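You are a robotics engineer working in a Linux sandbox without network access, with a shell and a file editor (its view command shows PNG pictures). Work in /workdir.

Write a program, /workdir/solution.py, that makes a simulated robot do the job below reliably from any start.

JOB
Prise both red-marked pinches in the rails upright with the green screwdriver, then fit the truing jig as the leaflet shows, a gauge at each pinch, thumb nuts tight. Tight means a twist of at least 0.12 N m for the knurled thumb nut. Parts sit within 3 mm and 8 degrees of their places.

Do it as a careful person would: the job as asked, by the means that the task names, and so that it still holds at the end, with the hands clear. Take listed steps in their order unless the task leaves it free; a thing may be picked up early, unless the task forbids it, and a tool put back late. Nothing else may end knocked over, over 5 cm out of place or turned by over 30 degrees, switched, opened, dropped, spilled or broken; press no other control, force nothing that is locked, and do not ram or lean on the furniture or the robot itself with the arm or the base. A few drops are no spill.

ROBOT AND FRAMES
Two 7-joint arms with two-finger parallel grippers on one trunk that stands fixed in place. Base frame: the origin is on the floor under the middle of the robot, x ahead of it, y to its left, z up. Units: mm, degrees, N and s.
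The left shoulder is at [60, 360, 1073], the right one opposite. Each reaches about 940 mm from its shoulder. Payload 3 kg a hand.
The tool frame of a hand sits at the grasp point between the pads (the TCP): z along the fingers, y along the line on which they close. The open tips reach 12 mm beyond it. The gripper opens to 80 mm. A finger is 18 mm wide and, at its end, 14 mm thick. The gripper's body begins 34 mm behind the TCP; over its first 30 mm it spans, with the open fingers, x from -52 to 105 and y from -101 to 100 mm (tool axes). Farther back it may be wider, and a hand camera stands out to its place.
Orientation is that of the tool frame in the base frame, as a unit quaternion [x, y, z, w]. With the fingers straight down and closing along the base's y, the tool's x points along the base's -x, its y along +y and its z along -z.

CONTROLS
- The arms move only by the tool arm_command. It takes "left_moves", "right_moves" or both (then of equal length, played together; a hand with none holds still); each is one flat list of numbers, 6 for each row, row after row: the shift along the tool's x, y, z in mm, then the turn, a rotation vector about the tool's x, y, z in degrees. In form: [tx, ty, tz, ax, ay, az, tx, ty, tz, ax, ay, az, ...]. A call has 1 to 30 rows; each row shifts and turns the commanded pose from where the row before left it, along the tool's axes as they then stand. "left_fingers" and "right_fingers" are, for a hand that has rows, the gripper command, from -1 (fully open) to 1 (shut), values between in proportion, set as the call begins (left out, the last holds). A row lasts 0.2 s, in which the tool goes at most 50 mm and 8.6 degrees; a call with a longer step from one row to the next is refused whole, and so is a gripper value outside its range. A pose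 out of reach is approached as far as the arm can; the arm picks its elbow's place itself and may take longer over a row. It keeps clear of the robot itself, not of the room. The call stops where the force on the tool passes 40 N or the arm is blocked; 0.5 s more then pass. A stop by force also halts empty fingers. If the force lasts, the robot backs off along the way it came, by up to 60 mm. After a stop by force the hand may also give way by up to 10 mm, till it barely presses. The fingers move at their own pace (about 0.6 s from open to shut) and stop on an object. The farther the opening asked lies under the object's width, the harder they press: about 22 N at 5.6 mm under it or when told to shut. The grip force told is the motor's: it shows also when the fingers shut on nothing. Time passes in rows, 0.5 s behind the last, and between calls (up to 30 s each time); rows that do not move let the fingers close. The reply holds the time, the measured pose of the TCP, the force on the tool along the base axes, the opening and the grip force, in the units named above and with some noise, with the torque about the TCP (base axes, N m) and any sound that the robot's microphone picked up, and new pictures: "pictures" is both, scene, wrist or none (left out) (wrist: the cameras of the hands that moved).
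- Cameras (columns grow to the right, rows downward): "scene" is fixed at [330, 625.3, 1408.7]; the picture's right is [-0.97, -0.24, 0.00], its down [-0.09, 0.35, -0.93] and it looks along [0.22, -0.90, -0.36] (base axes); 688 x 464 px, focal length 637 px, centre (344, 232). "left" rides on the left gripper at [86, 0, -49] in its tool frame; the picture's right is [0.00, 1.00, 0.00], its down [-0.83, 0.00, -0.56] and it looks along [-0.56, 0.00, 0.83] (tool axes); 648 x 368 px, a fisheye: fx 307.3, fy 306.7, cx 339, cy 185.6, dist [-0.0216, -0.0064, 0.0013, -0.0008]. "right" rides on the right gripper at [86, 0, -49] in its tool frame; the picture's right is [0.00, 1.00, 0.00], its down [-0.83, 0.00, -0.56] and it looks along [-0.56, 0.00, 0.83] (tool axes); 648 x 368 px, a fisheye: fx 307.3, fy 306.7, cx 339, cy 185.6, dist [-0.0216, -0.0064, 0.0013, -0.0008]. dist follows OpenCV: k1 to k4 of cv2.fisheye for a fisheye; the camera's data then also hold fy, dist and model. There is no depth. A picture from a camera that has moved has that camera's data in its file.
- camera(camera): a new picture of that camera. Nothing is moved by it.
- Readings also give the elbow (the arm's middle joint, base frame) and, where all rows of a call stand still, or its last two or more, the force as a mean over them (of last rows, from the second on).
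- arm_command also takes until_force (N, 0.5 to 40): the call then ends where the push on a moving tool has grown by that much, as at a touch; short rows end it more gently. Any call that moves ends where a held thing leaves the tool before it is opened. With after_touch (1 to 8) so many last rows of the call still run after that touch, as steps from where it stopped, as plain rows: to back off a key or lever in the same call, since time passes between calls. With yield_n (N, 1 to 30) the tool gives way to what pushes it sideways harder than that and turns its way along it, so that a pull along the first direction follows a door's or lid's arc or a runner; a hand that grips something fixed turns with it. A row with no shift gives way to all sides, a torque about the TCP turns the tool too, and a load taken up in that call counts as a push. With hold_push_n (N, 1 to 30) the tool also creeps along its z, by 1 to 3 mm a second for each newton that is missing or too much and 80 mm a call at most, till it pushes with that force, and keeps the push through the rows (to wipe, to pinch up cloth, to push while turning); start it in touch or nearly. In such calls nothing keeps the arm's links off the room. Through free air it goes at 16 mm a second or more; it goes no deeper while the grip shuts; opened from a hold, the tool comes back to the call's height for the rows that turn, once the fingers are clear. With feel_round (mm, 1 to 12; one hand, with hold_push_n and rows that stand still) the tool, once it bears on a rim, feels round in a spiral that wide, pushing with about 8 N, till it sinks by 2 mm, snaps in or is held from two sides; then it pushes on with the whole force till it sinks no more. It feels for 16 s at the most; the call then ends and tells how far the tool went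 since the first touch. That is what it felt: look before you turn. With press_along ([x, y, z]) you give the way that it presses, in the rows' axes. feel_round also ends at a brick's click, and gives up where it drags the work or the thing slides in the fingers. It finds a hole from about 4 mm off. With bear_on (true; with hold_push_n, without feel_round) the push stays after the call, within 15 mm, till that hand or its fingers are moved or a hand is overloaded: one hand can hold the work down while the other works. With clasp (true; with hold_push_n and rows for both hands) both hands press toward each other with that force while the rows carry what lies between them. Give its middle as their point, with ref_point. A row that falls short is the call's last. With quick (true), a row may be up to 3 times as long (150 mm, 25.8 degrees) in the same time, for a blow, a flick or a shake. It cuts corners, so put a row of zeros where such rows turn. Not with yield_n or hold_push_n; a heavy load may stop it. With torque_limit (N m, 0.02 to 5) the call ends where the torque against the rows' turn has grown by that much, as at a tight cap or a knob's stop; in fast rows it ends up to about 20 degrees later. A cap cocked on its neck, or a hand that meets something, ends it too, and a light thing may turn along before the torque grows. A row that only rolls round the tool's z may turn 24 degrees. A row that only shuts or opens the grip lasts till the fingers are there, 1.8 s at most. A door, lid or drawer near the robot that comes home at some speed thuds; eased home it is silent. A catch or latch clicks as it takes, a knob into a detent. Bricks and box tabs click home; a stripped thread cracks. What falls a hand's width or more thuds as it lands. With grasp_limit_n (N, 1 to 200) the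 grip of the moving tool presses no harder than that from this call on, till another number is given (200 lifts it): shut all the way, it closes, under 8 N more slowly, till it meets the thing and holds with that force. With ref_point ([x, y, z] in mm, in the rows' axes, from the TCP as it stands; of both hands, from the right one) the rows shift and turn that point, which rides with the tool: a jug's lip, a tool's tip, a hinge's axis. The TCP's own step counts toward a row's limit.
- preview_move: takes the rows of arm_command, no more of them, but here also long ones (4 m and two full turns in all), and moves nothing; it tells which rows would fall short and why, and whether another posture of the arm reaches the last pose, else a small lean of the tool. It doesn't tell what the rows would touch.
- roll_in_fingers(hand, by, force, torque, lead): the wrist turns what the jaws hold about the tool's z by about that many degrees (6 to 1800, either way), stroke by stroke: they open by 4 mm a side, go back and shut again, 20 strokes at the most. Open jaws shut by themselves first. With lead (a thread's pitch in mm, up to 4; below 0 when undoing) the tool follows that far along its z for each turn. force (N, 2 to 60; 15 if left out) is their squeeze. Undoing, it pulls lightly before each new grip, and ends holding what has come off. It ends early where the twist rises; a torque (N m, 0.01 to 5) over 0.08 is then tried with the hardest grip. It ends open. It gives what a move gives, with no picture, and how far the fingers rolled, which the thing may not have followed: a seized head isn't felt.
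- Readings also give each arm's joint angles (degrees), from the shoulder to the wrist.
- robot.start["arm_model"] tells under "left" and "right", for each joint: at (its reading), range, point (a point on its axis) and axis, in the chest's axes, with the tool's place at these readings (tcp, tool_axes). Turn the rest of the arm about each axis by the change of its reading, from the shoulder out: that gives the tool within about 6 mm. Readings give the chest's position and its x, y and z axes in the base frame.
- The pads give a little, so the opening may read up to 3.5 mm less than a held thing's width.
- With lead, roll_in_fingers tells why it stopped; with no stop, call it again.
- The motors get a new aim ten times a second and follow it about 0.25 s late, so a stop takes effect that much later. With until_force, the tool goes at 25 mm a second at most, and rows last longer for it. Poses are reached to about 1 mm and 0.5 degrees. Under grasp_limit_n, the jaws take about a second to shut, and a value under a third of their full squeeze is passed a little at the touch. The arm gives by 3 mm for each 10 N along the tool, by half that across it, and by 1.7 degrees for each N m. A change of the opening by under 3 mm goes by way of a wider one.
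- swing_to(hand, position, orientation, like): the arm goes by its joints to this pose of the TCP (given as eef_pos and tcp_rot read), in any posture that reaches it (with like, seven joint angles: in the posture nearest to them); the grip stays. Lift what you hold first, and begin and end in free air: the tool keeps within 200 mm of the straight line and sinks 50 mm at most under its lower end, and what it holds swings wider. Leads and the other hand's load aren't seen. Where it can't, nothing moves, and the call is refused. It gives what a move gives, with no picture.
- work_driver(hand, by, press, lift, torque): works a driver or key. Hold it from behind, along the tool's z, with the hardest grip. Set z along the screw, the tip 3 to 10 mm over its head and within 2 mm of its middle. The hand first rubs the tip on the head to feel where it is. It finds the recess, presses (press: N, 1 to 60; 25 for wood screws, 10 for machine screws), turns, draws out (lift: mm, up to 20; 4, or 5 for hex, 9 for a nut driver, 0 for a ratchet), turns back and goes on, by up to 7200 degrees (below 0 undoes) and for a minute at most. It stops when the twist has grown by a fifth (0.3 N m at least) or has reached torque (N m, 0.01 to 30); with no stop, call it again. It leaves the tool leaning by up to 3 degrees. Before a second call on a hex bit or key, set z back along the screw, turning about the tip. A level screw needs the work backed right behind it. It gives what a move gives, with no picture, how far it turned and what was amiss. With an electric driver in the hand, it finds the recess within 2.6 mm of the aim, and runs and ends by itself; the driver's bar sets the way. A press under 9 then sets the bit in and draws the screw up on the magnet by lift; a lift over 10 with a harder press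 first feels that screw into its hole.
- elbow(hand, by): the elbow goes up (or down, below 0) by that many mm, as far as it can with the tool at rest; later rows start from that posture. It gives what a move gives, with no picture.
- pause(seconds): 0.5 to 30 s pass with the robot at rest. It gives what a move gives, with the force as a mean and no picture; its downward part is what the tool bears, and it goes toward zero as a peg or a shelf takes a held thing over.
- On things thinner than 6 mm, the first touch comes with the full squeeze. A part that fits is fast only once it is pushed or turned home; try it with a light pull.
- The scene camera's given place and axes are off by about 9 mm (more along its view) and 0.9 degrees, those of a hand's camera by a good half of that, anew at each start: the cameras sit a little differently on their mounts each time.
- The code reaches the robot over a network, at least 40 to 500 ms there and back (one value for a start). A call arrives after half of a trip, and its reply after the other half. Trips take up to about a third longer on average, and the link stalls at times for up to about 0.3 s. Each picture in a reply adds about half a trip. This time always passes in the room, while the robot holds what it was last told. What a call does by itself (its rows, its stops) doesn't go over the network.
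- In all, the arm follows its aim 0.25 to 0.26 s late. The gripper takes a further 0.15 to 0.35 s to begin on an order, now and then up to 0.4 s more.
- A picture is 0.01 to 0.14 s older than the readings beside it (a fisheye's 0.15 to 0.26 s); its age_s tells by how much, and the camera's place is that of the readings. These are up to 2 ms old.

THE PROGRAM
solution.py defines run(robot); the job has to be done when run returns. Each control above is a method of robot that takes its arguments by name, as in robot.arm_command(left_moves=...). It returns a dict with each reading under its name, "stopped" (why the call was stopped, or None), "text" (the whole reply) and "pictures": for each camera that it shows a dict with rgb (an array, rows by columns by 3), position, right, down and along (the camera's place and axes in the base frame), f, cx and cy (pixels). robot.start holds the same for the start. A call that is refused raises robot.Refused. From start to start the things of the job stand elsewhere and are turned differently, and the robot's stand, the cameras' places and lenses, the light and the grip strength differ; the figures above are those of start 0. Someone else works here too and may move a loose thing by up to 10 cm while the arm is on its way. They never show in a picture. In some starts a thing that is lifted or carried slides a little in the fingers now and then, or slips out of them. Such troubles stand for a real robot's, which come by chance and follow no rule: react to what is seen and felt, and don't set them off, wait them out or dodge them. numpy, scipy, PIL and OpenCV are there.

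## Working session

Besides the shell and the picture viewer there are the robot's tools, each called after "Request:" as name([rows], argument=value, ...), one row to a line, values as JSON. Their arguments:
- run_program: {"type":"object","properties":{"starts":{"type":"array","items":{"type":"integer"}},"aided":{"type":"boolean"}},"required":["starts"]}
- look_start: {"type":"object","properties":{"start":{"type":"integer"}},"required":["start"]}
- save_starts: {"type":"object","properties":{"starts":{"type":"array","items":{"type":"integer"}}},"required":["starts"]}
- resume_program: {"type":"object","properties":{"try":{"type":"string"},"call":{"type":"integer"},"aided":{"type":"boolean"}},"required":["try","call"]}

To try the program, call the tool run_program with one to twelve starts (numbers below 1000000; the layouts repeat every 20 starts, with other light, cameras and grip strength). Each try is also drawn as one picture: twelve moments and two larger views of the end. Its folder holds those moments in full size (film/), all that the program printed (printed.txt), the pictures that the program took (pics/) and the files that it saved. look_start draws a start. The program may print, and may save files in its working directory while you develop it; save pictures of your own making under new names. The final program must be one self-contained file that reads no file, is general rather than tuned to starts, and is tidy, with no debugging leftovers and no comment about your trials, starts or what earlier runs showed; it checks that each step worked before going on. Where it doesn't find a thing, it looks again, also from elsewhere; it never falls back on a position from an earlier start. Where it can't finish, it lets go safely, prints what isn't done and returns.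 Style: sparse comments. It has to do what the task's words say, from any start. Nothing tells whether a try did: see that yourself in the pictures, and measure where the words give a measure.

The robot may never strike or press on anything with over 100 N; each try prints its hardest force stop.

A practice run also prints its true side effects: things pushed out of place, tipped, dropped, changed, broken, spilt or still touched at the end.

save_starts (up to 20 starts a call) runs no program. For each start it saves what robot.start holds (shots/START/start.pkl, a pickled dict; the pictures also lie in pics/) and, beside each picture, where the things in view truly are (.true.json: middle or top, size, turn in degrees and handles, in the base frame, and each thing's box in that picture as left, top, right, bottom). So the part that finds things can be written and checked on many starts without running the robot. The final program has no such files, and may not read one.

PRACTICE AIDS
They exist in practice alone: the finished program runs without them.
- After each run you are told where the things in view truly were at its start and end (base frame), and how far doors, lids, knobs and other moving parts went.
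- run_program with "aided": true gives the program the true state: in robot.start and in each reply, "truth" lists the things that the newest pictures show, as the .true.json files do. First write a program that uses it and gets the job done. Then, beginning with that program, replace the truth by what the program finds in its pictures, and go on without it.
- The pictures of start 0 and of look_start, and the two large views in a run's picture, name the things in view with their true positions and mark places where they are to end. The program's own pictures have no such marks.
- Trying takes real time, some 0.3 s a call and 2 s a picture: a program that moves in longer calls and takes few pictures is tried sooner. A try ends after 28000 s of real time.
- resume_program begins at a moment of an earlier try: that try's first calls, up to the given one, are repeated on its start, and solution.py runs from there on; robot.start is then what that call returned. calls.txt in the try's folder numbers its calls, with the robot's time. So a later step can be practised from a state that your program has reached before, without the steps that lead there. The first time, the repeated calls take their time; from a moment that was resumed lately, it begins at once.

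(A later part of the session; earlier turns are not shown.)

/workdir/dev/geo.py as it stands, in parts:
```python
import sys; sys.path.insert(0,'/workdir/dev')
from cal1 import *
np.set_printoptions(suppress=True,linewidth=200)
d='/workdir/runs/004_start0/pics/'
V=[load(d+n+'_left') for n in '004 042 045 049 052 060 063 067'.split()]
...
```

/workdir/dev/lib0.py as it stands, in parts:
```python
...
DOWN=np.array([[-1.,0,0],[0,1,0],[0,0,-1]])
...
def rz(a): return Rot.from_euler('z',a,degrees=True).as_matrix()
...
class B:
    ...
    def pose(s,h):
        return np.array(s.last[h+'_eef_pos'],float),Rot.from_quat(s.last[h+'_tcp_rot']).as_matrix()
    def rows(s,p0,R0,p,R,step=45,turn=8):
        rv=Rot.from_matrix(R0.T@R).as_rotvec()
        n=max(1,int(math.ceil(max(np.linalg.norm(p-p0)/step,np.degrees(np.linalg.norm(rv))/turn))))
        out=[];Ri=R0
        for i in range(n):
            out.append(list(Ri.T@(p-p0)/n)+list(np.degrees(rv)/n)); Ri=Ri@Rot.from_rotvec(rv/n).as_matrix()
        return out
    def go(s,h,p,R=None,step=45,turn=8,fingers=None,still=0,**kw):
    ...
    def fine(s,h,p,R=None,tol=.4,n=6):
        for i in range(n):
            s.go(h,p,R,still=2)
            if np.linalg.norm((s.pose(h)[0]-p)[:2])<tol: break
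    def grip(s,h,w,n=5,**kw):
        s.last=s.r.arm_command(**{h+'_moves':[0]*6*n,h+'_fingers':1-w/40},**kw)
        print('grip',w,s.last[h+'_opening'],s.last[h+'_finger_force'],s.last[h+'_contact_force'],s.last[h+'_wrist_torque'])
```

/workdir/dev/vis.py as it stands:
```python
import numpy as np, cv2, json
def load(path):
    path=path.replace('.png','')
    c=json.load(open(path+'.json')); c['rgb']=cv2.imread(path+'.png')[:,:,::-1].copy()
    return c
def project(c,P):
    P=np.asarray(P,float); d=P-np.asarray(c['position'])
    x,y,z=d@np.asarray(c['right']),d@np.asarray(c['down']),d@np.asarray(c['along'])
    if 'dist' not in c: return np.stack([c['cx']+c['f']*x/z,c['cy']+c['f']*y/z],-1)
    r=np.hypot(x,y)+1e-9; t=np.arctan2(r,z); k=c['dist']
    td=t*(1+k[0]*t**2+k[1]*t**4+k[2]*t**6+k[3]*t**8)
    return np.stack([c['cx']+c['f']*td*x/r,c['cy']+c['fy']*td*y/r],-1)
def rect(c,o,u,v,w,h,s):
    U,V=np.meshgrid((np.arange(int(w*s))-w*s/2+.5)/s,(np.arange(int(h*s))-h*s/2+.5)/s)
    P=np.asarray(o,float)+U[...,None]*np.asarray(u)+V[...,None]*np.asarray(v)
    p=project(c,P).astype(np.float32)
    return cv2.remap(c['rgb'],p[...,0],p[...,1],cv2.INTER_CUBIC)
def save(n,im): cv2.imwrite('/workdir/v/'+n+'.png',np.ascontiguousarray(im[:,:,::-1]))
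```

```bash
cd /workdir; d=$(ls -d runs/* | tail -1); echo $d; head -48 $d/printed.txt| cut -c1-200 ; cat > dev/sheet.py <<'E'
import sys,glob; sys.path.insert(0,'/workdir/dev')
from vis import *
d=sorted(glob.glob('/workdir/runs/*'))[-1] if sys.argv[1]=='last' else glob.glob('/workdir/runs/'+sys.argv[1]+'*')[0]
fs=sorted(f for f in glob.glob(d+'/pics/*.png') if '000_' not in f and 'scene' not in f)
a,b=int(sys.argv[2]),int(sys.argv[3]); cols=int(sys.argv[4]) if len(sys.argv)>4 else 3
print(len(fs))
ims=[]
for f in fs[a:b]:
    im=np.rot90(load(f)['rgb'],2).copy(); cv2.putText(im,f.split('/')[-1][:-4],(5,360),0,.6,(0,255,0),2); ims.append(im)
while len(ims)%cols: ims.append(ims[0]*0)
im=np.vstack([np.hstack(ims[i:i+cols]) for i in range(0,len(ims),cols)])
save('a',im)
E
python3 dev/sheet.py last 0 15
```

```text
runs/005_start0
left go [ 520.  100. 1280.] err [-1.6  0.5 -0.1] rot err [0. 0. 0.] F [0.2, 0.8, 0.5] T [0.04, -0.05, 0.0] open 79.9 t 2.0
[0, 0.02, 0, 0, 0, 0] 1 [0. 0. 0.] [0. 0. 0.] 3.2
[0, 0.02, 0, 0, 0, 0] 1 [0. 0. 0.] [0. 0. 0.] 4.4
[0, 0.02, 0, 0, 0, 0] 1 [0. 0. 0.] [0. 0. 0.] 5.5
[0, 0.1, 0, 0, 0, 0] 1 [0.9 0.3 0. ] [0. 0. 0.] 6.7
[0, 0.1, 0, 0, 0, 0] 1 [0. 0. 0.] [0. 0. 0.] 7.9
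[0, 0.1, 0, 0, 0, 0] 1 [0. 0. 0.] [0. 0. 0.] 9.1
[0, 0.2, 0, 0, 0, 0] 1 [0. 0. 0.] [0. 0. 0.] 10.2
[0, 0.2, 0, 0, 0, 0] 1 [0. 0. 0.] [0. 0. 0.] 11.4
[0, 0.2, 0, 0, 0, 0] 1 [1.1 0.2 0.1] [0. 0. 0.] 12.6
[0, 0.3, 0, 0, 0, 0] 1 [ 0.  -0.1  0. ] [0. 0. 0.] 13.8
[0, 0.3, 0, 0, 0, 0] 1 [-0.4  1.   0.1] [0. 0. 0.] 14.9
[0, 0.3, 0, 0, 0, 0] 1 [ 0.   0.  -0.1] [0. 0. 0.] 16.1
[0, 0.04, 0, 0, 0, 0] 10 [0. 0. 0.] [0. 0. 0.] 19.1
[0, 0.04, 0, 0, 0, 0] 10 [0. 0. 0.] [0. 0. 0.] 22.0
[0, 0.04, 0, 0, 0, 0] 10 [0. 0. 0.] [0. 0. 0.] 25.0
[0, 0.09, 0, 0, 0, 0] 10 [-0.2  0.4 -0.1] [0. 0. 0.] 28.0
[0, 0.09, 0, 0, 0, 0] 10 [0.4 1.2 0.4] [0. 0. 0.] 30.9
[0, 0.09, 0, 0, 0, 0] 10 [-0.4  2.   0.1] [0. 0. 0.] 33.9
[0, 0.2, 0, 0, 0, 0] 10 [ 0.6  1.1 -0.2] [0. 0. 0.] 36.9
[0, 0.2, 0, 0, 0, 0] 10 [-0.7  2.1 -0.3] [0. 0. 0.] 39.9
[0, 0.2, 0, 0, 0, 0] 10 [ 0.5  2.7 -0.1] [0. 0. 0.] 42.9
[0, 0, 0, 0, 0, 0.5] 1 [0. 0. 0.] [0.   0.   0.46] 44.0
[0, 0, 0, 0, 0, 0.5] 1 [0. 0. 0.] [0.   0.   1.03] 45.2
[0, 0, 0, 0, 0, 0.5] 1 [0. 0. 0.] [0.   0.   1.49] 46.4
[0, 0, 2, 0, 0, 0] 5 [ 0.4 -1.4 -9.3] [0.   0.   1.49] 48.3
[0, 0, 2, 0, 0, 0] 5 [ -0.4   1.  -10. ] [0.   0.   1.49] 50.3
[0, 0, 2, 0, 0, 0] 5 [ -0.2   0.  -10.3] [0.   0.   1.49] 52.3
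left go [ 642.2  225.  1262.3] err [ 0.9  0.1 -0.2] rot err [-0.1 -0.1  0.1] F [0.6, -1.3, -0.4] T [0.01, -0.03, -0.01] open 79.9 t 54.7
left go [ 621.6  225.  1248. ] err [-1.1 -0.9 -1. ] rot err [ 0.2  0.  -0.2] F [0.8, -0.7, -0.6] T [-0.02, 0.06, 0.05] open 79.9 t 56.9
left go [ 621.1  223.9 1248. ] err [0.5 1.2 1.4] rot err [-0.   0.3  0.1] F [0.5, 0.4, 0.0] T [-0.01, 0.04, 0.04] open 79.9 t 59.5
left go [ 621.1  226.1 1248. ] err [-0.5 -0.4 -0.4] rot err [-0.2 -0.2  0.1] F [0.5, 0.9, 0.6] T [0.01, -0.03, 0.01] open 79.9 t 63.4
left go [ 520.  225. 1250.] err [ 0.3  0.  -1. ] rot err [ 0.1 -0.3  0.2] F [0.8, 0.0, -0.1] T [-0.01, 0.04, 0.02] open 79.9 t 65.3
left go [ 563.4  225.  1184.4] err [0.4 0.1 1.1] rot err [ 0.2  0.3 -0.4] F [-0.3, 0.7, -0.3] T [0.0, 0.05, -0.04] open 79.9 t 67.2
left go [ 520.  225. 1250.] err [-2.   0.1  1.6] rot err [ 0.1 -0.3  0. ] F [-0.2, -0.4, 0.1] T [0.0, -0.01, -0.01] open 79.9 t 68.5
left go [ 620.  225. 1230.] err [ 2.  -0.8 -3.4] rot err [-0.3  0.  -0. ] F [-1.0, -0.2, -0.7] T [0.03, 0.01, 0.0] open 79.9 t 70.4
left go [ 620.  225. 1185.] err [-0.4  0.1  0.7] rot err [-0.3  0.  -0. ] F [-0.4, -0.8, -0.2] T [0.03, -0.02, -0.01] open 79.9 t 71.6
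left go [ 620.  225. 1185.] err [-0.3  0.4  0. ] rot err [ 0.1  0.3 -0. ] F [0.2, -0.4, 1.5] T [0.02, -0.04, -0.01] open 79.9 t 72.7
left go [ 620.  225. 1185.] err [ 0.3  0.1 -0.1] rot err [-0.1 -0.4 -0. ] F [1.4, 0.0, -0.5] T [0.0, 0.02, -0.02] open 79.9 t 73.9
left go [ 620.  225. 1148.] err [-0.8 -0.7  0.5] rot err [ 0.3 -0.  -0. ] F [-0.4, 0.4, 0.6] T [-0.03, 0.0, -0.04] open 79.9 t 75.5
grip 0 28.0 22.3 [-1.5, -0.3, -0.6] [-0.01, 0.01, 0.0]
left go [ 620.  225. 1290.] err [-1.1  0.4  0.4] rot err [ 0.1  0.3 -0. ] F [0.9, 0.1, -1.0] T [-0.02, 0.03, 0.03] open 28.0 t 81.0
left go [ 540.   50. 1290.] err [ 2.6 -0.5  0.5] rot err [-0.  -0.3  0.3] F [0.2, 0.0, -0.9] T [0.0, -0.01, -0.01] open 28.0 t 83.5
right go [ 500. -200. 1200.] err [-1.3  1.8  0.7] rot err [-0.  -0.2 -0.2] F [0.2, 0.0, -0.2] T [0.0, -0.05, 0.01] open 80.3 t 85.9
right go [ 527.6   16.  1185.7] err [  0.8 -20.    1.4] rot err [0.  2.8 0.1] F [0.0, 0.4, -0.3] T [0.01, -0.01, 0.02] open 80.3 t 87.4
left go [ 540.   50. 1290.] err [-1.9  0.7 -1. ] rot err [ 0.  -0.1 -0.4] F [0.9, 0.3, -1.5] T [0.01, 0.02, 0.04] open 27.8 t 89.5
left go [ 540.   50. 1290.] err [ 0.9  1.3 -0.8] rot err [  0.3   0.1 -11.8] F [2.9, 0.3, -1.6] T [-0.13, 0.15, 0.29] open 27.8 t 90.8
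left go [ 540.   50. 1290.] err [ 0.9  1.4 -0.8] rot err [  0.4   0.  -36.7] F [2.5, 2.5, 0.3] T [-0.17, 0.11, 0.27] open 27.8 t 91.7
14
```

View /workdir/v/a.png

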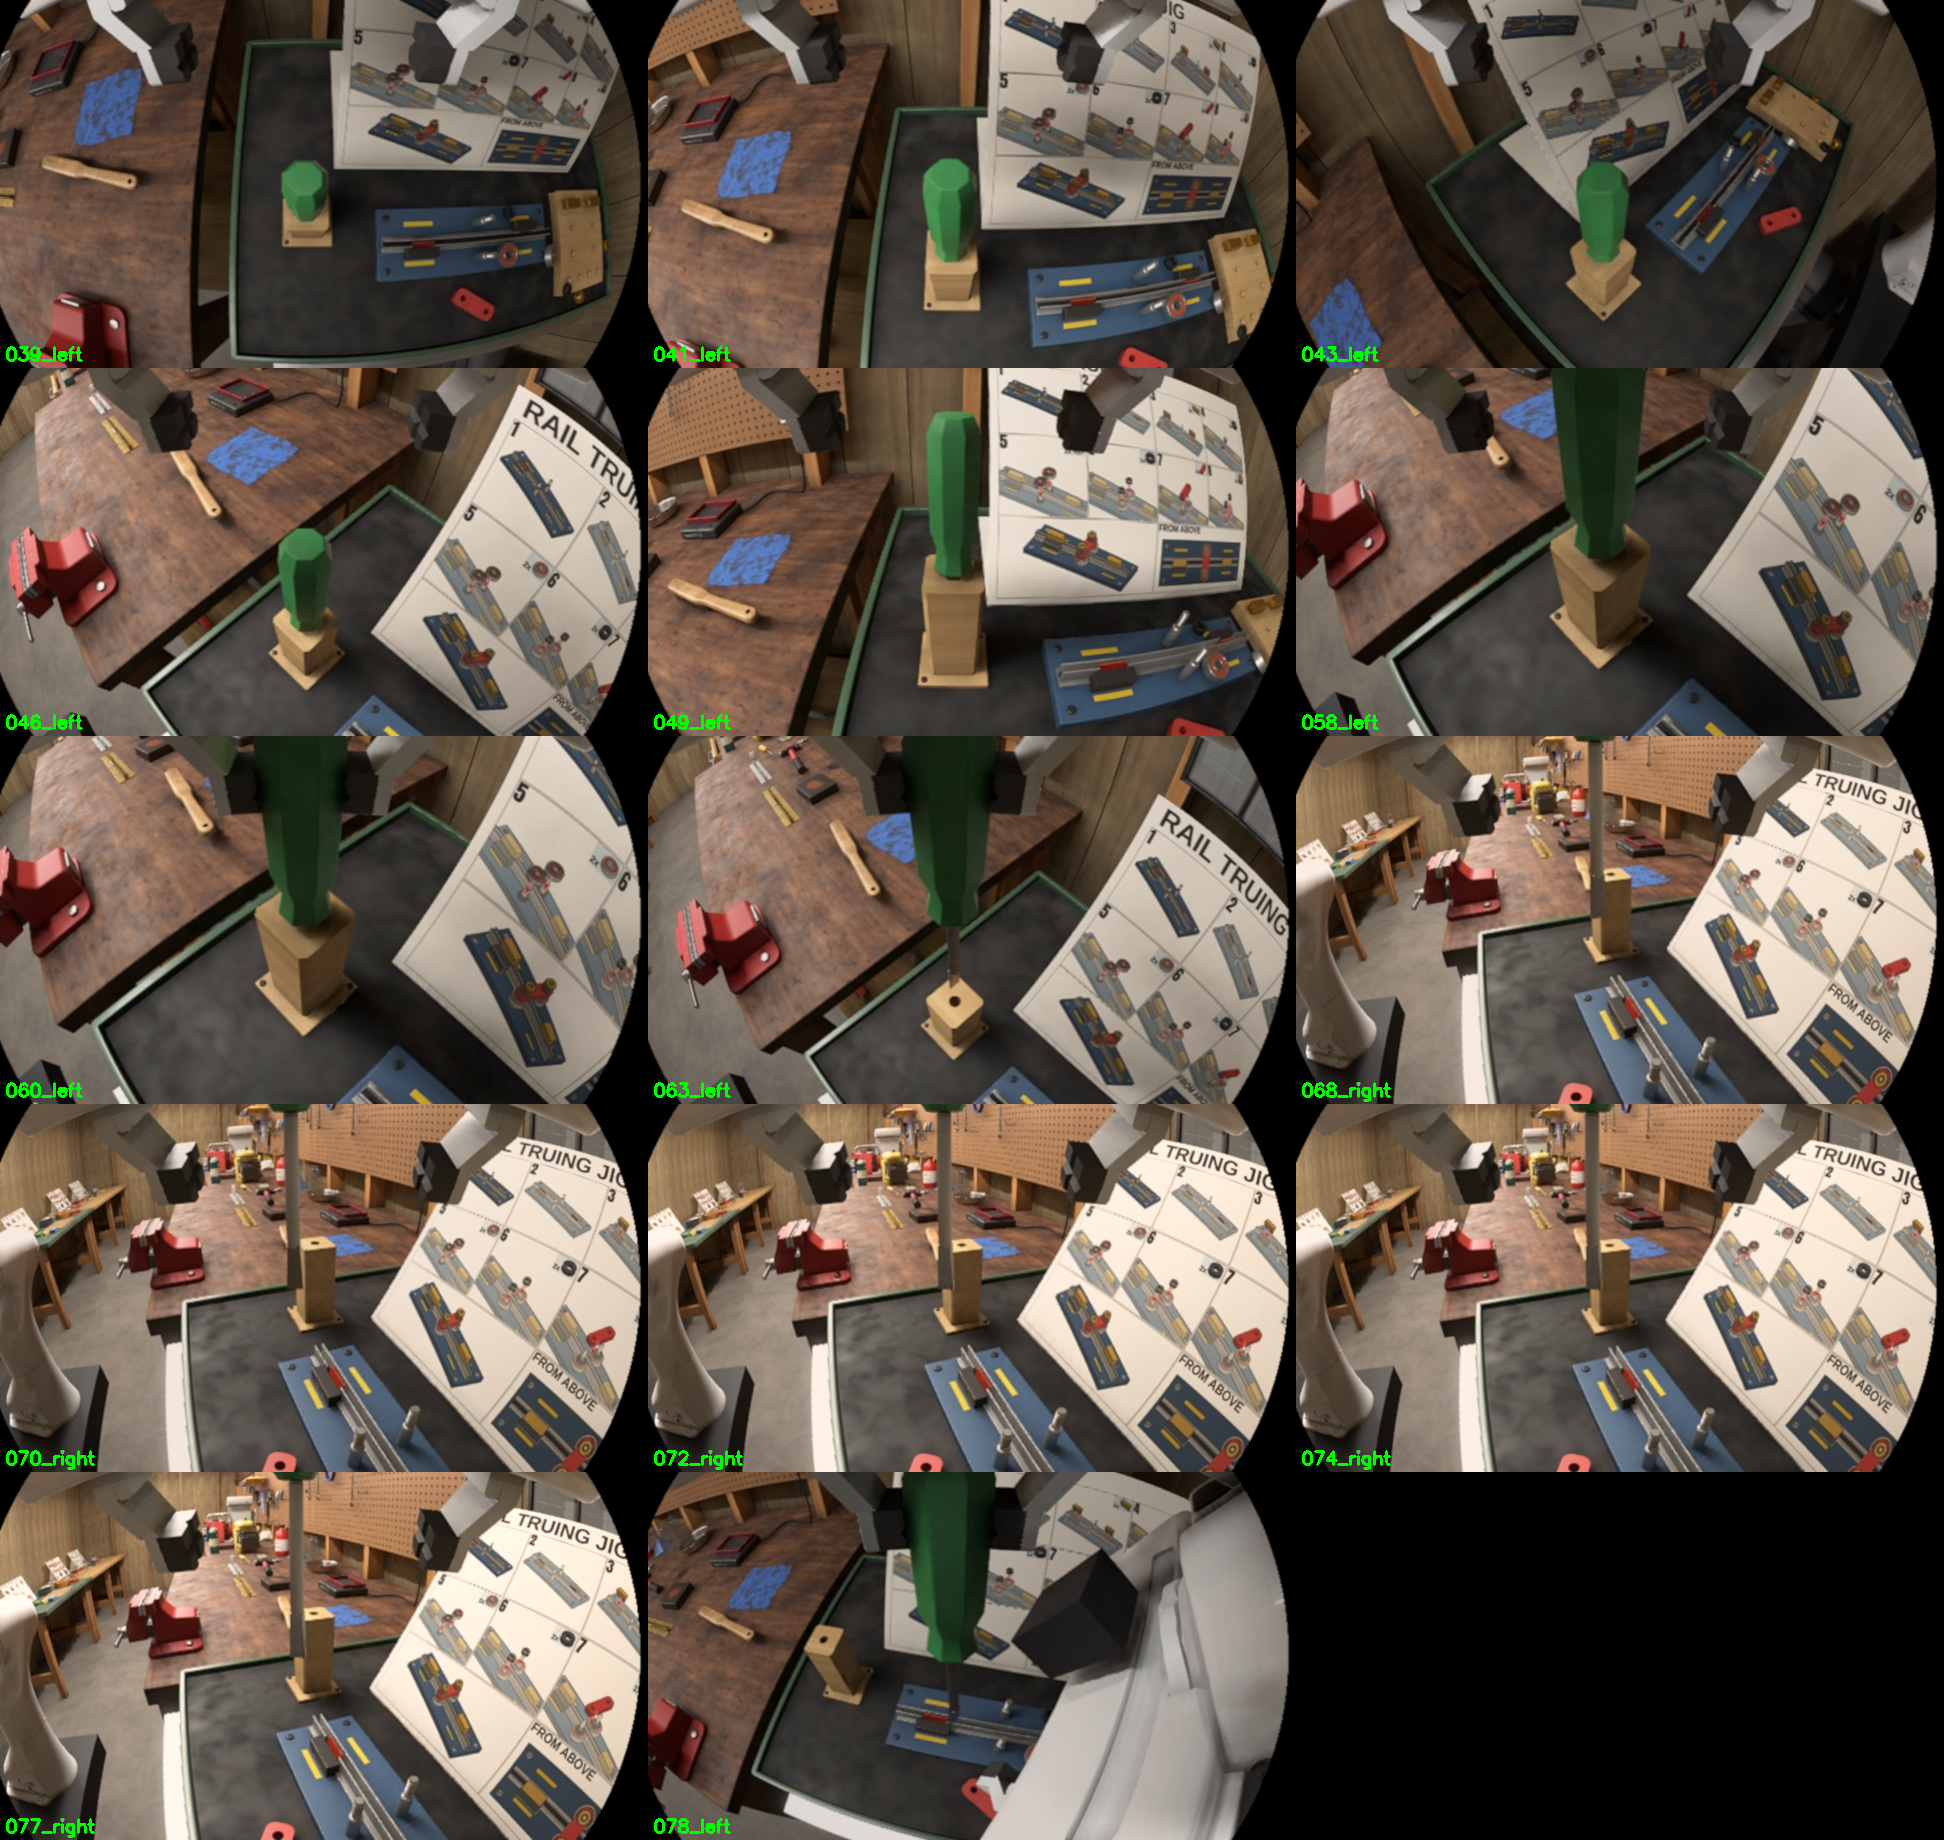

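```bash
cd /workdir; python3 -c "
import sys; sys.path.insert(0,'dev')
from vis import *
d='runs/005_start0/pics/'
def z(n,cx,cy,w=40,k=6):
    im=np.rot90(load(d+n)['rgb'],2)[cy-w:cy+w,cx-w:cx+w]
    return cv2.resize((255*(im/255.)**.7).astype(np.uint8),None,fx=k,fy=k,interpolation=cv2.INTER_CUBIC)
save('a',np.vstack([np.hstack([z('068_right',302,160),z('070_right',295,160),z('072_right',297,160),z('039_left',305,185)]),np.hstack([z('063_left',306,240),z('078_left',306,220),z('041_left',302,185),z('046_left',304,185)])]))
"
```

```text
(no output)
```

View /workdir/v/a.png

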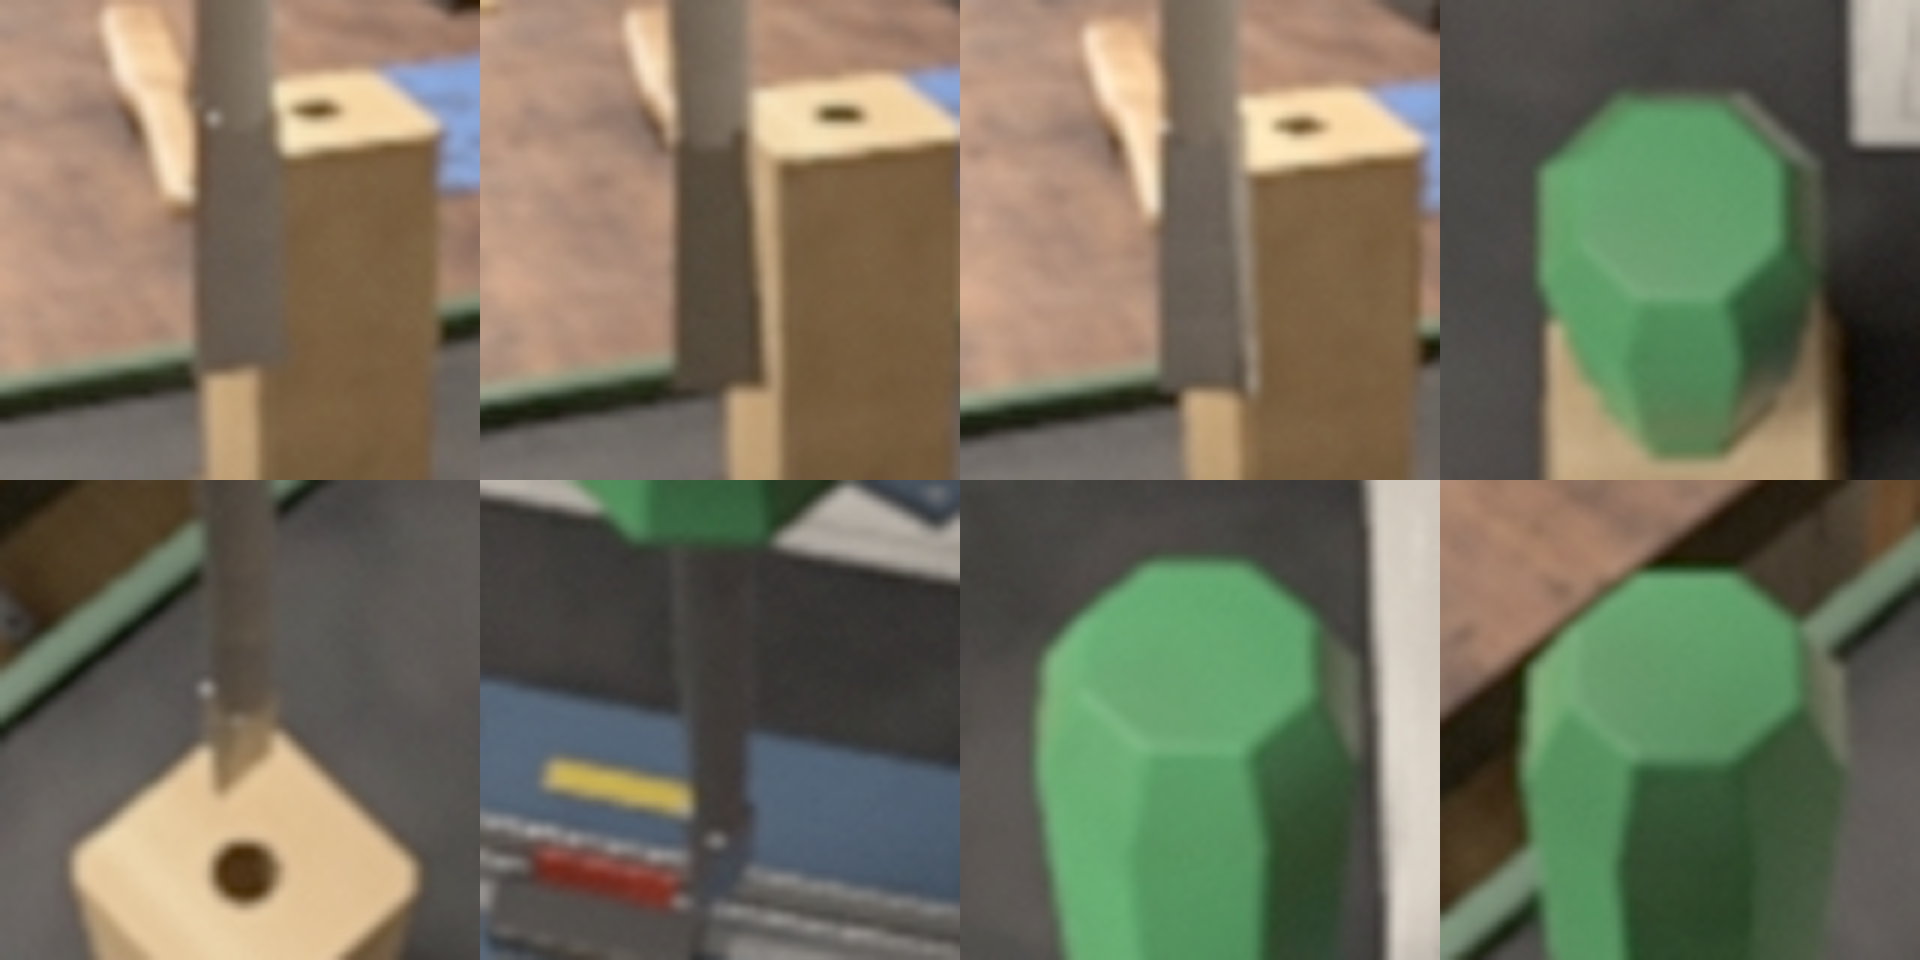

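```bash
cd /workdir; cat >> dev/lib0.py <<'E'
    def path(s,h,poses,still=3,quiet=False,**kw):
        p0,R0=s.pose(h); rows=[]
        for p,R in poses:
            rows+=s.rows(p0,R0,np.array(p,float),R); p0,R0=np.array(p,float),R
        return s.raw(h,rows+[[0]*6]*still,**kw)
    def raw(s,h,rows,tag='',**kw):
        s.last=s.r.arm_command(**{h+'_moves':[float(x) for r in rows for x in r]},**kw)
        s.show(h,tag); return s.last
    def show(s,h,tag=''):
        q,Q=s.pose(h); L=s.last
        extra=[l for l in L['text'].split('\n') if not l.startswith(('left','right','chest','time_s'))]
        print(tag,q,'tilt',np.degrees(Q[:2,2]).round(1),'F',L[h+'_contact_force'],'T',L[h+'_wrist_torque'],'o',L[h+'_opening'],extra)
    def rel(s,h,d,n=1,still=3,rot=None,about=None,**kw):
        p,R=s.pose(h); d=np.array(d,float); rows=[]
        if rot is None: return s.raw(h,[list(R.T@d/n)+[0,0,0]]*n+[[0]*6]*still,**kw)
        P=[]
        for i in range(1,n+1):
            Q=Rot.from_rotvec(np.radians(rot)*i/n).as_matrix(); P.append((about+Q@(p-about)+d*i/n,Q@R))
        return s.path(h,P,still,**kw)
    def truth(s,h,*names):
        r=s.r.camera(camera=h)
        for t in r.get('truth',[]):
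            if any(n in t['name'] for n in names): print('   TRUE',t['name'],t['centre'],t.get('yaw'),t.get('tilt'),t.get('now'))
        return r
E
cat dev/lib0.py > solution.py; cat >> solution.py <<'E'
def run(robot):
    b=B(robot)
    h='left'
    R=DOWN
    b.go(h,[620,225,1230],R,still=3)
    b.fine(h,[620,225,1185],R)
    b.go(h,[620,225,1150],R,step=15,still=2)
    b.grip(h,0)
    L=b.pose(h)[0][2]-968
    b.rel(h,[0,0,120],6)
    R=rz(-90)@DOWN
    b.go(h,[590,58,1000+L+50],R,still=3)
    for s,y in((1,85),(-1,-85)):
        b.go(h,[590,y-27*s,1000+L+50],R,still=3)
        b.fine(h,[590,y-27*s,995+L],R,tol=.7)
        b.truth(h,'screwdriver')
        b.rel(h,[0,0,-9],3,until_force=4,tag='down')
        for i in range(4): b.rel(h,[1.3*s,0,0],1,tag='side')
        b.rel(h,[0,27*s,0],6,tag='slide')
        b.truth(h,'pinched')
        b.rel(h,[0,0,-10],5,until_force=10,tag='deep')
        b.truth(h,'pinched')
        p,Q=b.pose(h); tip=np.array([590+3*s,y,p[2]-L])
        for i in range(7):
            b.rel(h,[0,0,0],2,rot=[0,-4*s,0],about=tip)
            r=b.truth(h,'pinched')
            if min(t['now'] for t in r['truth'] if 'pinched' in t['name'] and abs(t['centre'][1]-y)<5)<0: break
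        b.rel(h,[0,0,0],6,rot=[0,4*s*(i+1),0],about=tip)
        b.rel(h,[-3*s,0,30],3)
        b.truth(h,'pinched','screw')
        b.go(h,[590,y,1000+L+50],R,still=3)
E
```

```text
(no output)
```

Request:
run_program(starts=[0], aided=true)

```text
start 0: the program ran to its end; ended at 83 s after 72 calls; force stops 0; side effects: rail driver is still touched; picture: runs/006_start0/film.png
truly, at the start (base frame, mm): groove gauge middle [630.0, -203.0, 979.0], turned -90.0 degrees; groove gauge middle [630.0, -273.0, 979.0], turned -90.0 degrees; spacer middle [507.0, -335.0, 964.0], turned -8.0 degrees; spacer middle [622.0, -327.0, 964.0], turned -18.0 degrees; ball roller middle [564.0, -50.0, 979.0], turned -6.0 degrees; ball roller middle [552.0, -149.0, 973.0], turned -148.0 degrees; spacer middle [624.0, -61.0, 976.0], turned -53.0 degrees; spacer middle [492.0, -183.0, 983.0], turned 177.0 degrees; roller bridge middle [500.0, 1.0, 964.0], turned 147.0 degrees; knurled thumb nut middle [470.0, -235.0, 971.0], turned -50.0 degrees; knurled thumb nut middle [547.0, -338.0, 967.0], turned -14.0 degrees; green flat screwdriver middle [620.0, 225.0, 1070.0], turned 47.0 degrees; near pinched rail middle [588.0, 85.0, 982.0], turned to 18.0 degrees (shut -2.0, open 24.0); far pinched rail middle [592.0, -85.0, 982.0], turned to 18.0 degrees (shut -2.0, open 24.0); jig parts board middle [568.0, -238.0, 972.0], turned -90.0 degrees; jig leaflet middle [785.0, -20.0, 1093.0], turned -90.0 degrees
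truly, at the end (base frame, mm): groove gauge middle [630.0, -203.0, 979.0], turned -90.0 degrees; groove gauge middle [630.0, -273.0, 979.0], turned -90.0 degrees; spacer middle [507.0, -335.0, 964.0], turned -8.0 degrees; spacer middle [622.0, -327.0, 964.0], turned -18.0 degrees; ball roller middle [564.0, -50.0, 979.0], turned -6.0 degrees; ball roller middle [552.0, -149.0, 973.0], turned -148.0 degrees; spacer middle [624.0, -61.0, 976.0], turned -53.0 degrees; spacer middle [492.0, -183.0, 983.0], turned 177.0 degrees; roller bridge middle [500.0, 1.0, 964.0], turned 147.0 degrees; knurled thumb nut middle [470.0, -235.0, 971.0], turned -50.0 degrees; knurled thumb nut middle [547.0, -338.0, 967.0], turned -14.0 degrees; green flat screwdriver middle [590.0, -88.0, 1153.0], turned -63.0 degrees; far pinched rail middle [592.0, -85.0, 982.0], turned to 17.7 degrees (shut -2.0, open 24.0); jig leaflet middle [785.0, -20.0, 1093.0], turned -90.0 degrees; near pinched rail middle [588.0, 85.0, 982.0], turned to 14.8 degrees (shut -2.0, open 24.0); jig parts board middle [568.0, -238.0, 972.0], turned -90.0 degrees
truly, parts that move: near pinched rail turns from -2 (shut) to 24 (open) degrees: 18 at the start, 14.8 to 18 on the way, 14.8 at the end; far pinched rail turns from -2 (shut) to 24 (open) degrees: 18 at the start, 17.7 to 18 on the way, 17.7 at the end; top tool cabinet drawer slides from 0 (shut) to 375 (open) mm: 0 at the start, 0 to 0 on the way, 0 at the end
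35, 0.02] o 27.7 []
slide [ 584.8  -84.1 1168.9] tilt [ 0.2 -0. ] F [1.1, -0.3, -0.6] T [0.03, -0.21, -0.01] o 27.7 []
   TRUE far pinched rail [592.0, -85.0, 982.0] None None 18.0
   TRUE near pinched rail [588.0, 85.0, 982.0] None None 14.8
deep [ 584.8  -84.2 1162.4] tilt [ 0.4 -0.1] F [1.5, -0.1, 3.1] T [-0.06, -0.34, -0.01] o 27.7 []
   TRUE far pinched rail [592.0, -85.0, 982.0] None None 18.0
   TRUE near pinched rail [588.0, 85.0, 982.0] None None 14.8
 [ 597.   -84.1 1161.8] tilt [-4.  0.] F [0.9, -0.2, 3.4] T [-0.02, -0.18, -0.01] o 27.8 []
   TRUE far pinched rail [592.0, -85.0, 982.0] None None 18.0
   TRUE near pinched rail [588.0, 85.0, 982.0] None None 14.8
 [ 609.5  -84.1 1160.8] tilt [-7.8  0.1] F [-0.2, -0.6, 4.2] T [0.05, -0.15, 0.0] o 27.8 []
   TRUE far pinched rail [592.0, -85.0, 982.0] None None 18.0
   TRUE near pinched rail [588.0, 85.0, 982.0] None None 14.8
 [ 616.6  -85.1 1159.8] tilt [-9.7 -0.3] F [-0.8, -0.7, 5.1] T [-0.03, -0.21, 0.01] o 27.7 []
   TRUE far pinched rail [592.0, -85.0, 982.0] None None 17.9
   TRUE near pinched rail [588.0, 85.0, 982.0] None None 14.8
 [ 616.7  -85.  1159.9] tilt [-9.8 -0.2] F [0.5, 0.2, 6.2] T [-0.05, -0.2, 0.02] o 27.7 []
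   TRUE far pinched rail [592.0, -85.0, 982.0] None None 17.9
   TRUE near pinched rail [588.0, 85.0, 982.0] None None 14.8
 [ 617.1  -84.1 1160.2] tilt [-10.   -0.5] F [0.5, 0.1, 4.1] T [-0.08, -0.34, 0.03] o 27.7 []
   TRUE far pinched rail [592.0, -85.0, 982.0] None None 17.9
   TRUE near pinched rail [588.0, 85.0, 982.0] None None 14.8
 [ 617.   -83.9 1160.3] tilt [-10.   -0.5] F [0.6, -1.2, 7.3] T [-0.15, -0.39, 0.04] o 27.7 []
   TRUE far pinched rail [592.0, -85.0, 982.0] None None 17.9
   TRUE near pinched rail [588.0, 85.0, 982.0] None None 14.8
 [ 617.6  -83.  1160. ] tilt [-10.2  -0.6] F [1.2, -0.8, 8.1] T [-0.16, -0.33, 0.03] o 27.7 []
   TRUE far pinched rail [592.0, -85.0, 982.0] None None 17.8
   TRUE near pinched rail [588.0, 85.0, 982.0] None None 14.8
 [ 528.7  -82.6 1150.4] tilt [17.7 -0.1] F [3.9, -0.2, 1.5] T [-0.06, -0.58, -0.02] o 27.9 []
 [ 531.2  -82.3 1178.4] tilt [16.5 -0. ] F [-0.8, -0.6, -1.3] T [0.03, 0.01, 0.0] o 27.5 []
   TRUE green flat screwdriver [555.0, -85.0, 1102.0] -6.0 107 None
   TRUE far pinched rail [592.0, -85.0, 982.0] None None 17.7
   TRUE near pinched rail [588.0, 85.0, 982.0] None None 14.8
left go [ 590.   -85.  1233.1] err [-1.2 -0.3 -0.1] rot err [-0.4  0.1  0.2] F [-0.7, -0.2, -1.1] T [0.0, -0.04, 0.04] open 27.5 t 82.5
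```

```bash
cd /workdir; d=$(ls -d runs/* | tail -1); echo $d; grep -v "^left go" $d/printed.txt| cut -c1-200
```

```text
runs/006_start0
grip 0 27.7 22.1 [-0.7, 1.1, -1.4] [0.02, -0.04, 0.02]
 [ 620.6  223.7 1271.4] tilt [0. 0.] F [0.0, -0.2, -1.2] T [0.0, 0.0, -0.02] o 27.7 []
   TRUE green flat screwdriver [590.0, 58.0, 1098.0] 22.0 90 None
down [ 589.2   57.7 1170.6] tilt [ 0.2 -0.1] F [-0.5, -0.7, -1.4] T [0.03, 0.02, -0.01] o 27.7 []
side [ 590.8   57.9 1170. ] tilt [ 0.2 -0.1] F [0.1, 0.1, -1.7] T [0.03, 0.0, -0.02] o 27.7 []
side [ 592.1   58.2 1169.7] tilt [-0.  -0.2] F [0.2, 0.0, -0.9] T [-0.01, 0.12, 0.0] o 27.7 []
side [ 592.8   58.4 1169.3] tilt [-0.2 -0.1] F [-1.2, 0.2, -1.3] T [-0.01, 0.18, -0.01] o 27.7 []
side [ 594.5   58.1 1169.4] tilt [-0.4 -0.1] F [-1.8, -0.3, 0.3] T [-0.05, 0.35, 0.05] o 27.7 []
slide [ 594.9   85.  1169.5] tilt [-0.2 -0.1] F [-2.0, -0.1, -1.2] T [0.0, 0.29, 0.02] o 27.7 []
   TRUE near pinched rail [588.0, 85.0, 982.0] None None 18.0
   TRUE far pinched rail [592.0, -85.0, 982.0] None None 18.0
deep [ 594.9   83.9 1163.5] tilt [-0.4 -0.2] F [-2.3, -1.1, 3.9] T [0.0, 0.37, 0.01] o 27.7 []
   TRUE near pinched rail [588.0, 85.0, 982.0] None None 18.0
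   TRUE far pinched rail [592.0, -85.0, 982.0] None None 18.0
 [ 581.7   83.8 1162.5] tilt [ 4.3 -0.1] F [-1.2, 0.4, 4.2] T [-0.01, 0.03, 0.04] o 27.8 []
   TRUE near pinched rail [588.0, 85.0, 982.0] None None 18.0
   TRUE far pinched rail [592.0, -85.0, 982.0] None None 18.0
 [ 569.6   84.1 1161.2] tilt [ 8.1 -0.3] F [0.3, -0.4, 3.0] T [-0.01, 0.03, 0.07] o 27.7 []
   TRUE near pinched rail [588.0, 85.0, 982.0] None None 18.0
   TRUE far pinched rail [592.0, -85.0, 982.0] None None 18.0
 [ 557.6   84.6 1159.6] tilt [12.  -0.3] F [1.2, 0.2, 6.6] T [-0.05, -0.01, 0.05] o 27.8 []
   TRUE near pinched rail [588.0, 85.0, 982.0] None None 17.6
   TRUE far pinched rail [592.0, -85.0, 982.0] None None 18.0
 [ 544.8   84.6 1157.5] tilt [16.1 -0.1] F [0.7, -0.2, 8.5] T [-0.08, 0.07, 0.02] o 27.7 []
   TRUE near pinched rail [588.0, 85.0, 982.0] None None 16.0
   TRUE far pinched rail [592.0, -85.0, 982.0] None None 18.0
 [ 531.4   85.2 1154.1] tilt [20.  -0.3] F [-0.9, -0.1, 9.4] T [0.01, 0.1, 0.03] o 27.7 []
   TRUE near pinched rail [588.0, 85.0, 982.0] None None 15.0
   TRUE far pinched rail [592.0, -85.0, 982.0] None None 18.0
 [ 519.1   84.4 1150. ] tilt [23.8 -0.2] F [-2.0, 0.2, 9.9] T [0.02, -0.02, 0.05] o 27.7 []
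   TRUE near pinched rail [588.0, 85.0, 982.0] None None 14.9
   TRUE far pinched rail [592.0, -85.0, 982.0] None None 18.0
 [ 506.3   84.5 1144.5] tilt [27.4 -0.3] F [-3.9, -0.9, 9.7] T [0.1, -0.14, 0.05] o 27.7 []
   TRUE near pinched rail [588.0, 85.0, 982.0] None None 14.8
   TRUE far pinched rail [592.0, -85.0, 982.0] None None 18.0
 [ 594.6   86.7 1159.1] tilt [-0.5 -0.2] F [-2.5, 0.9, -1.8] T [0.0, 0.35, -0.02] o 27.7 []
 [ 592.1   85.6 1189.8] tilt [ 0.1 -0.1] F [-0.4, 0.3, -1.4] T [0.01, -0.01, 0.0] o 27.7 []
   TRUE green flat screwdriver [591.0, 85.0, 1110.0] -117.0 90 None
   TRUE near pinched rail [588.0, 85.0, 982.0] None None 14.8
   TRUE far pinched rail [592.0, -85.0, 982.0] None None 18.0
   TRUE green flat screwdriver [589.0, -59.0, 1099.0] -144.0 89 None
down [ 590.   -57.4 1169.6] tilt [-0.3  0. ] F [-1.2, -0.6, -1.1] T [0.02, 0.02, 0.0] o 27.7 []
side [ 588.9  -57.6 1169.2] tilt [-0.2  0. ] F [0.2, -0.1, -1.0] T [0.02, -0.04, -0.02] o 27.7 []
side [ 587.4  -57.1 1169.5] tilt [0.1 0.1] F [0.9, 0.0, -0.5] T [0.04, -0.18, -0.02] o 27.7 []
side [ 586.9  -57.4 1169.2] tilt [0.1 0.1] F [2.3, -0.1, -0.9] T [0.06, -0.23, 0.03] o 27.7 []
side [ 585.1  -57.3 1169.3] tilt [0.3 0.2] F [2.3, -0.2, -1.8] T [0.01, -0.35, 0.02] o 27.7 []
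slide [ 584.8  -84.1 1168.9] tilt [ 0.2 -0. ] F [1.1, -0.3, -0.6] T [0.03, -0.21, -0.01] o 27.7 []
   TRUE far pinched rail [592.0, -85.0, 982.0] None None 18.0
   TRUE near pinched rail [588.0, 85.0, 982.0] None None 14.8
deep [ 584.8  -84.2 1162.4] tilt [ 0.4 -0.1] F [1.5, -0.1, 3.1] T [-0.06, -0.34, -0.01] o 27.7 []
   TRUE far pinched rail [592.0, -85.0, 982.0] None None 18.0
   TRUE near pinched rail [588.0, 85.0, 982.0] None None 14.8
 [ 597.   -84.1 1161.8] tilt [-4.  0.] F [0.9, -0.2, 3.4] T [-0.02, -0.18, -0.01] o 27.8 []
   TRUE far pinched rail [592.0, -85.0, 982.0] None None 18.0
   TRUE near pinched rail [588.0, 85.0, 982.0] None None 14.8
 [ 609.5  -84.1 1160.8] tilt [-7.8  0.1] F [-0.2, -0.6, 4.2] T [0.05, -0.15, 0.0] o 27.8 []
   TRUE far pinched rail [592.0, -85.0, 982.0] None None 18.0
   TRUE near pinched rail [588.0, 85.0, 982.0] None None 14.8
 [ 616.6  -85.1 1159.8] tilt [-9.7 -0.3] F [-0.8, -0.7, 5.1] T [-0.03, -0.21, 0.01] o 27.7 []
   TRUE far pinched rail [592.0, -85.0, 982.0] None None 17.9
   TRUE near pinched rail [588.0, 85.0, 982.0] None None 14.8
 [ 616.7  -85.  1159.9] tilt [-9.8 -0.2] F [0.5, 0.2, 6.2] T [-0.05, -0.2, 0.02] o 27.7 []
   TRUE far pinched rail [592.0, -85.0, 982.0] None None 17.9
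   TRUE near pinched rail [588.0, 85.0, 982.0] None None 14.8
 [ 617.1  -84.1 1160.2] tilt [-10.   -0.5] F [0.5, 0.1, 4.1] T [-0.08, -0.34, 0.03] o 27.7 []
   TRUE far pinched rail [592.0, -85.0, 982.0] None None 17.9
   TRUE near pinched rail [588.0, 85.0, 982.0] None None 14.8
 [ 617.   -83.9 1160.3] tilt [-10.   -0.5] F [0.6, -1.2, 7.3] T [-0.15, -0.39, 0.04] o 27.7 []
   TRUE far pinched rail [592.0, -85.0, 982.0] None None 17.9
   TRUE near pinched rail [588.0, 85.0, 982.0] None None 14.8
 [ 617.6  -83.  1160. ] tilt [-10.2  -0.6] F [1.2, -0.8, 8.1] T [-0.16, -0.33, 0.03] o 27.7 []
   TRUE far pinched rail [592.0, -85.0, 982.0] None None 17.8
   TRUE near pinched rail [588.0, 85.0, 982.0] None None 14.8
 [ 528.7  -82.6 1150.4] tilt [17.7 -0.1] F [3.9, -0.2, 1.5] T [-0.06, -0.58, -0.02] o 27.9 []
 [ 531.2  -82.3 1178.4] tilt [16.5 -0. ] F [-0.8, -0.6, -1.3] T [0.03, 0.01, 0.0] o 27.5 []
   TRUE green flat screwdriver [555.0, -85.0, 1102.0] -6.0 107 None
   TRUE far pinched rail [592.0, -85.0, 982.0] None None 17.7
   TRUE near pinched rail [588.0, 85.0, 982.0] None None 14.8
```

```bash
cd /workdir; python3 -c "
import sys,glob; sys.path.insert(0,'dev')
from vis import *
fs=sorted(glob.glob('runs/006_start0/pics/*left.png'))[1:13]
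def z(n,cx=308,cy=225,w=40,k=6):
    im=np.rot90(load(n)['rgb'],2)[cy-w:cy+w,cx-w:cx+w]
    return cv2.resize((255*(im/255.)**.7).astype(np.uint8),None,fx=k,fy=k,interpolation=cv2.INTER_CUBIC)
I=[z(f) for f in fs]
save('a',np.vstack([np.hstack(I[i:i+4]) for i in range(0,12,4)]))
"
```

```text
(no output)
```

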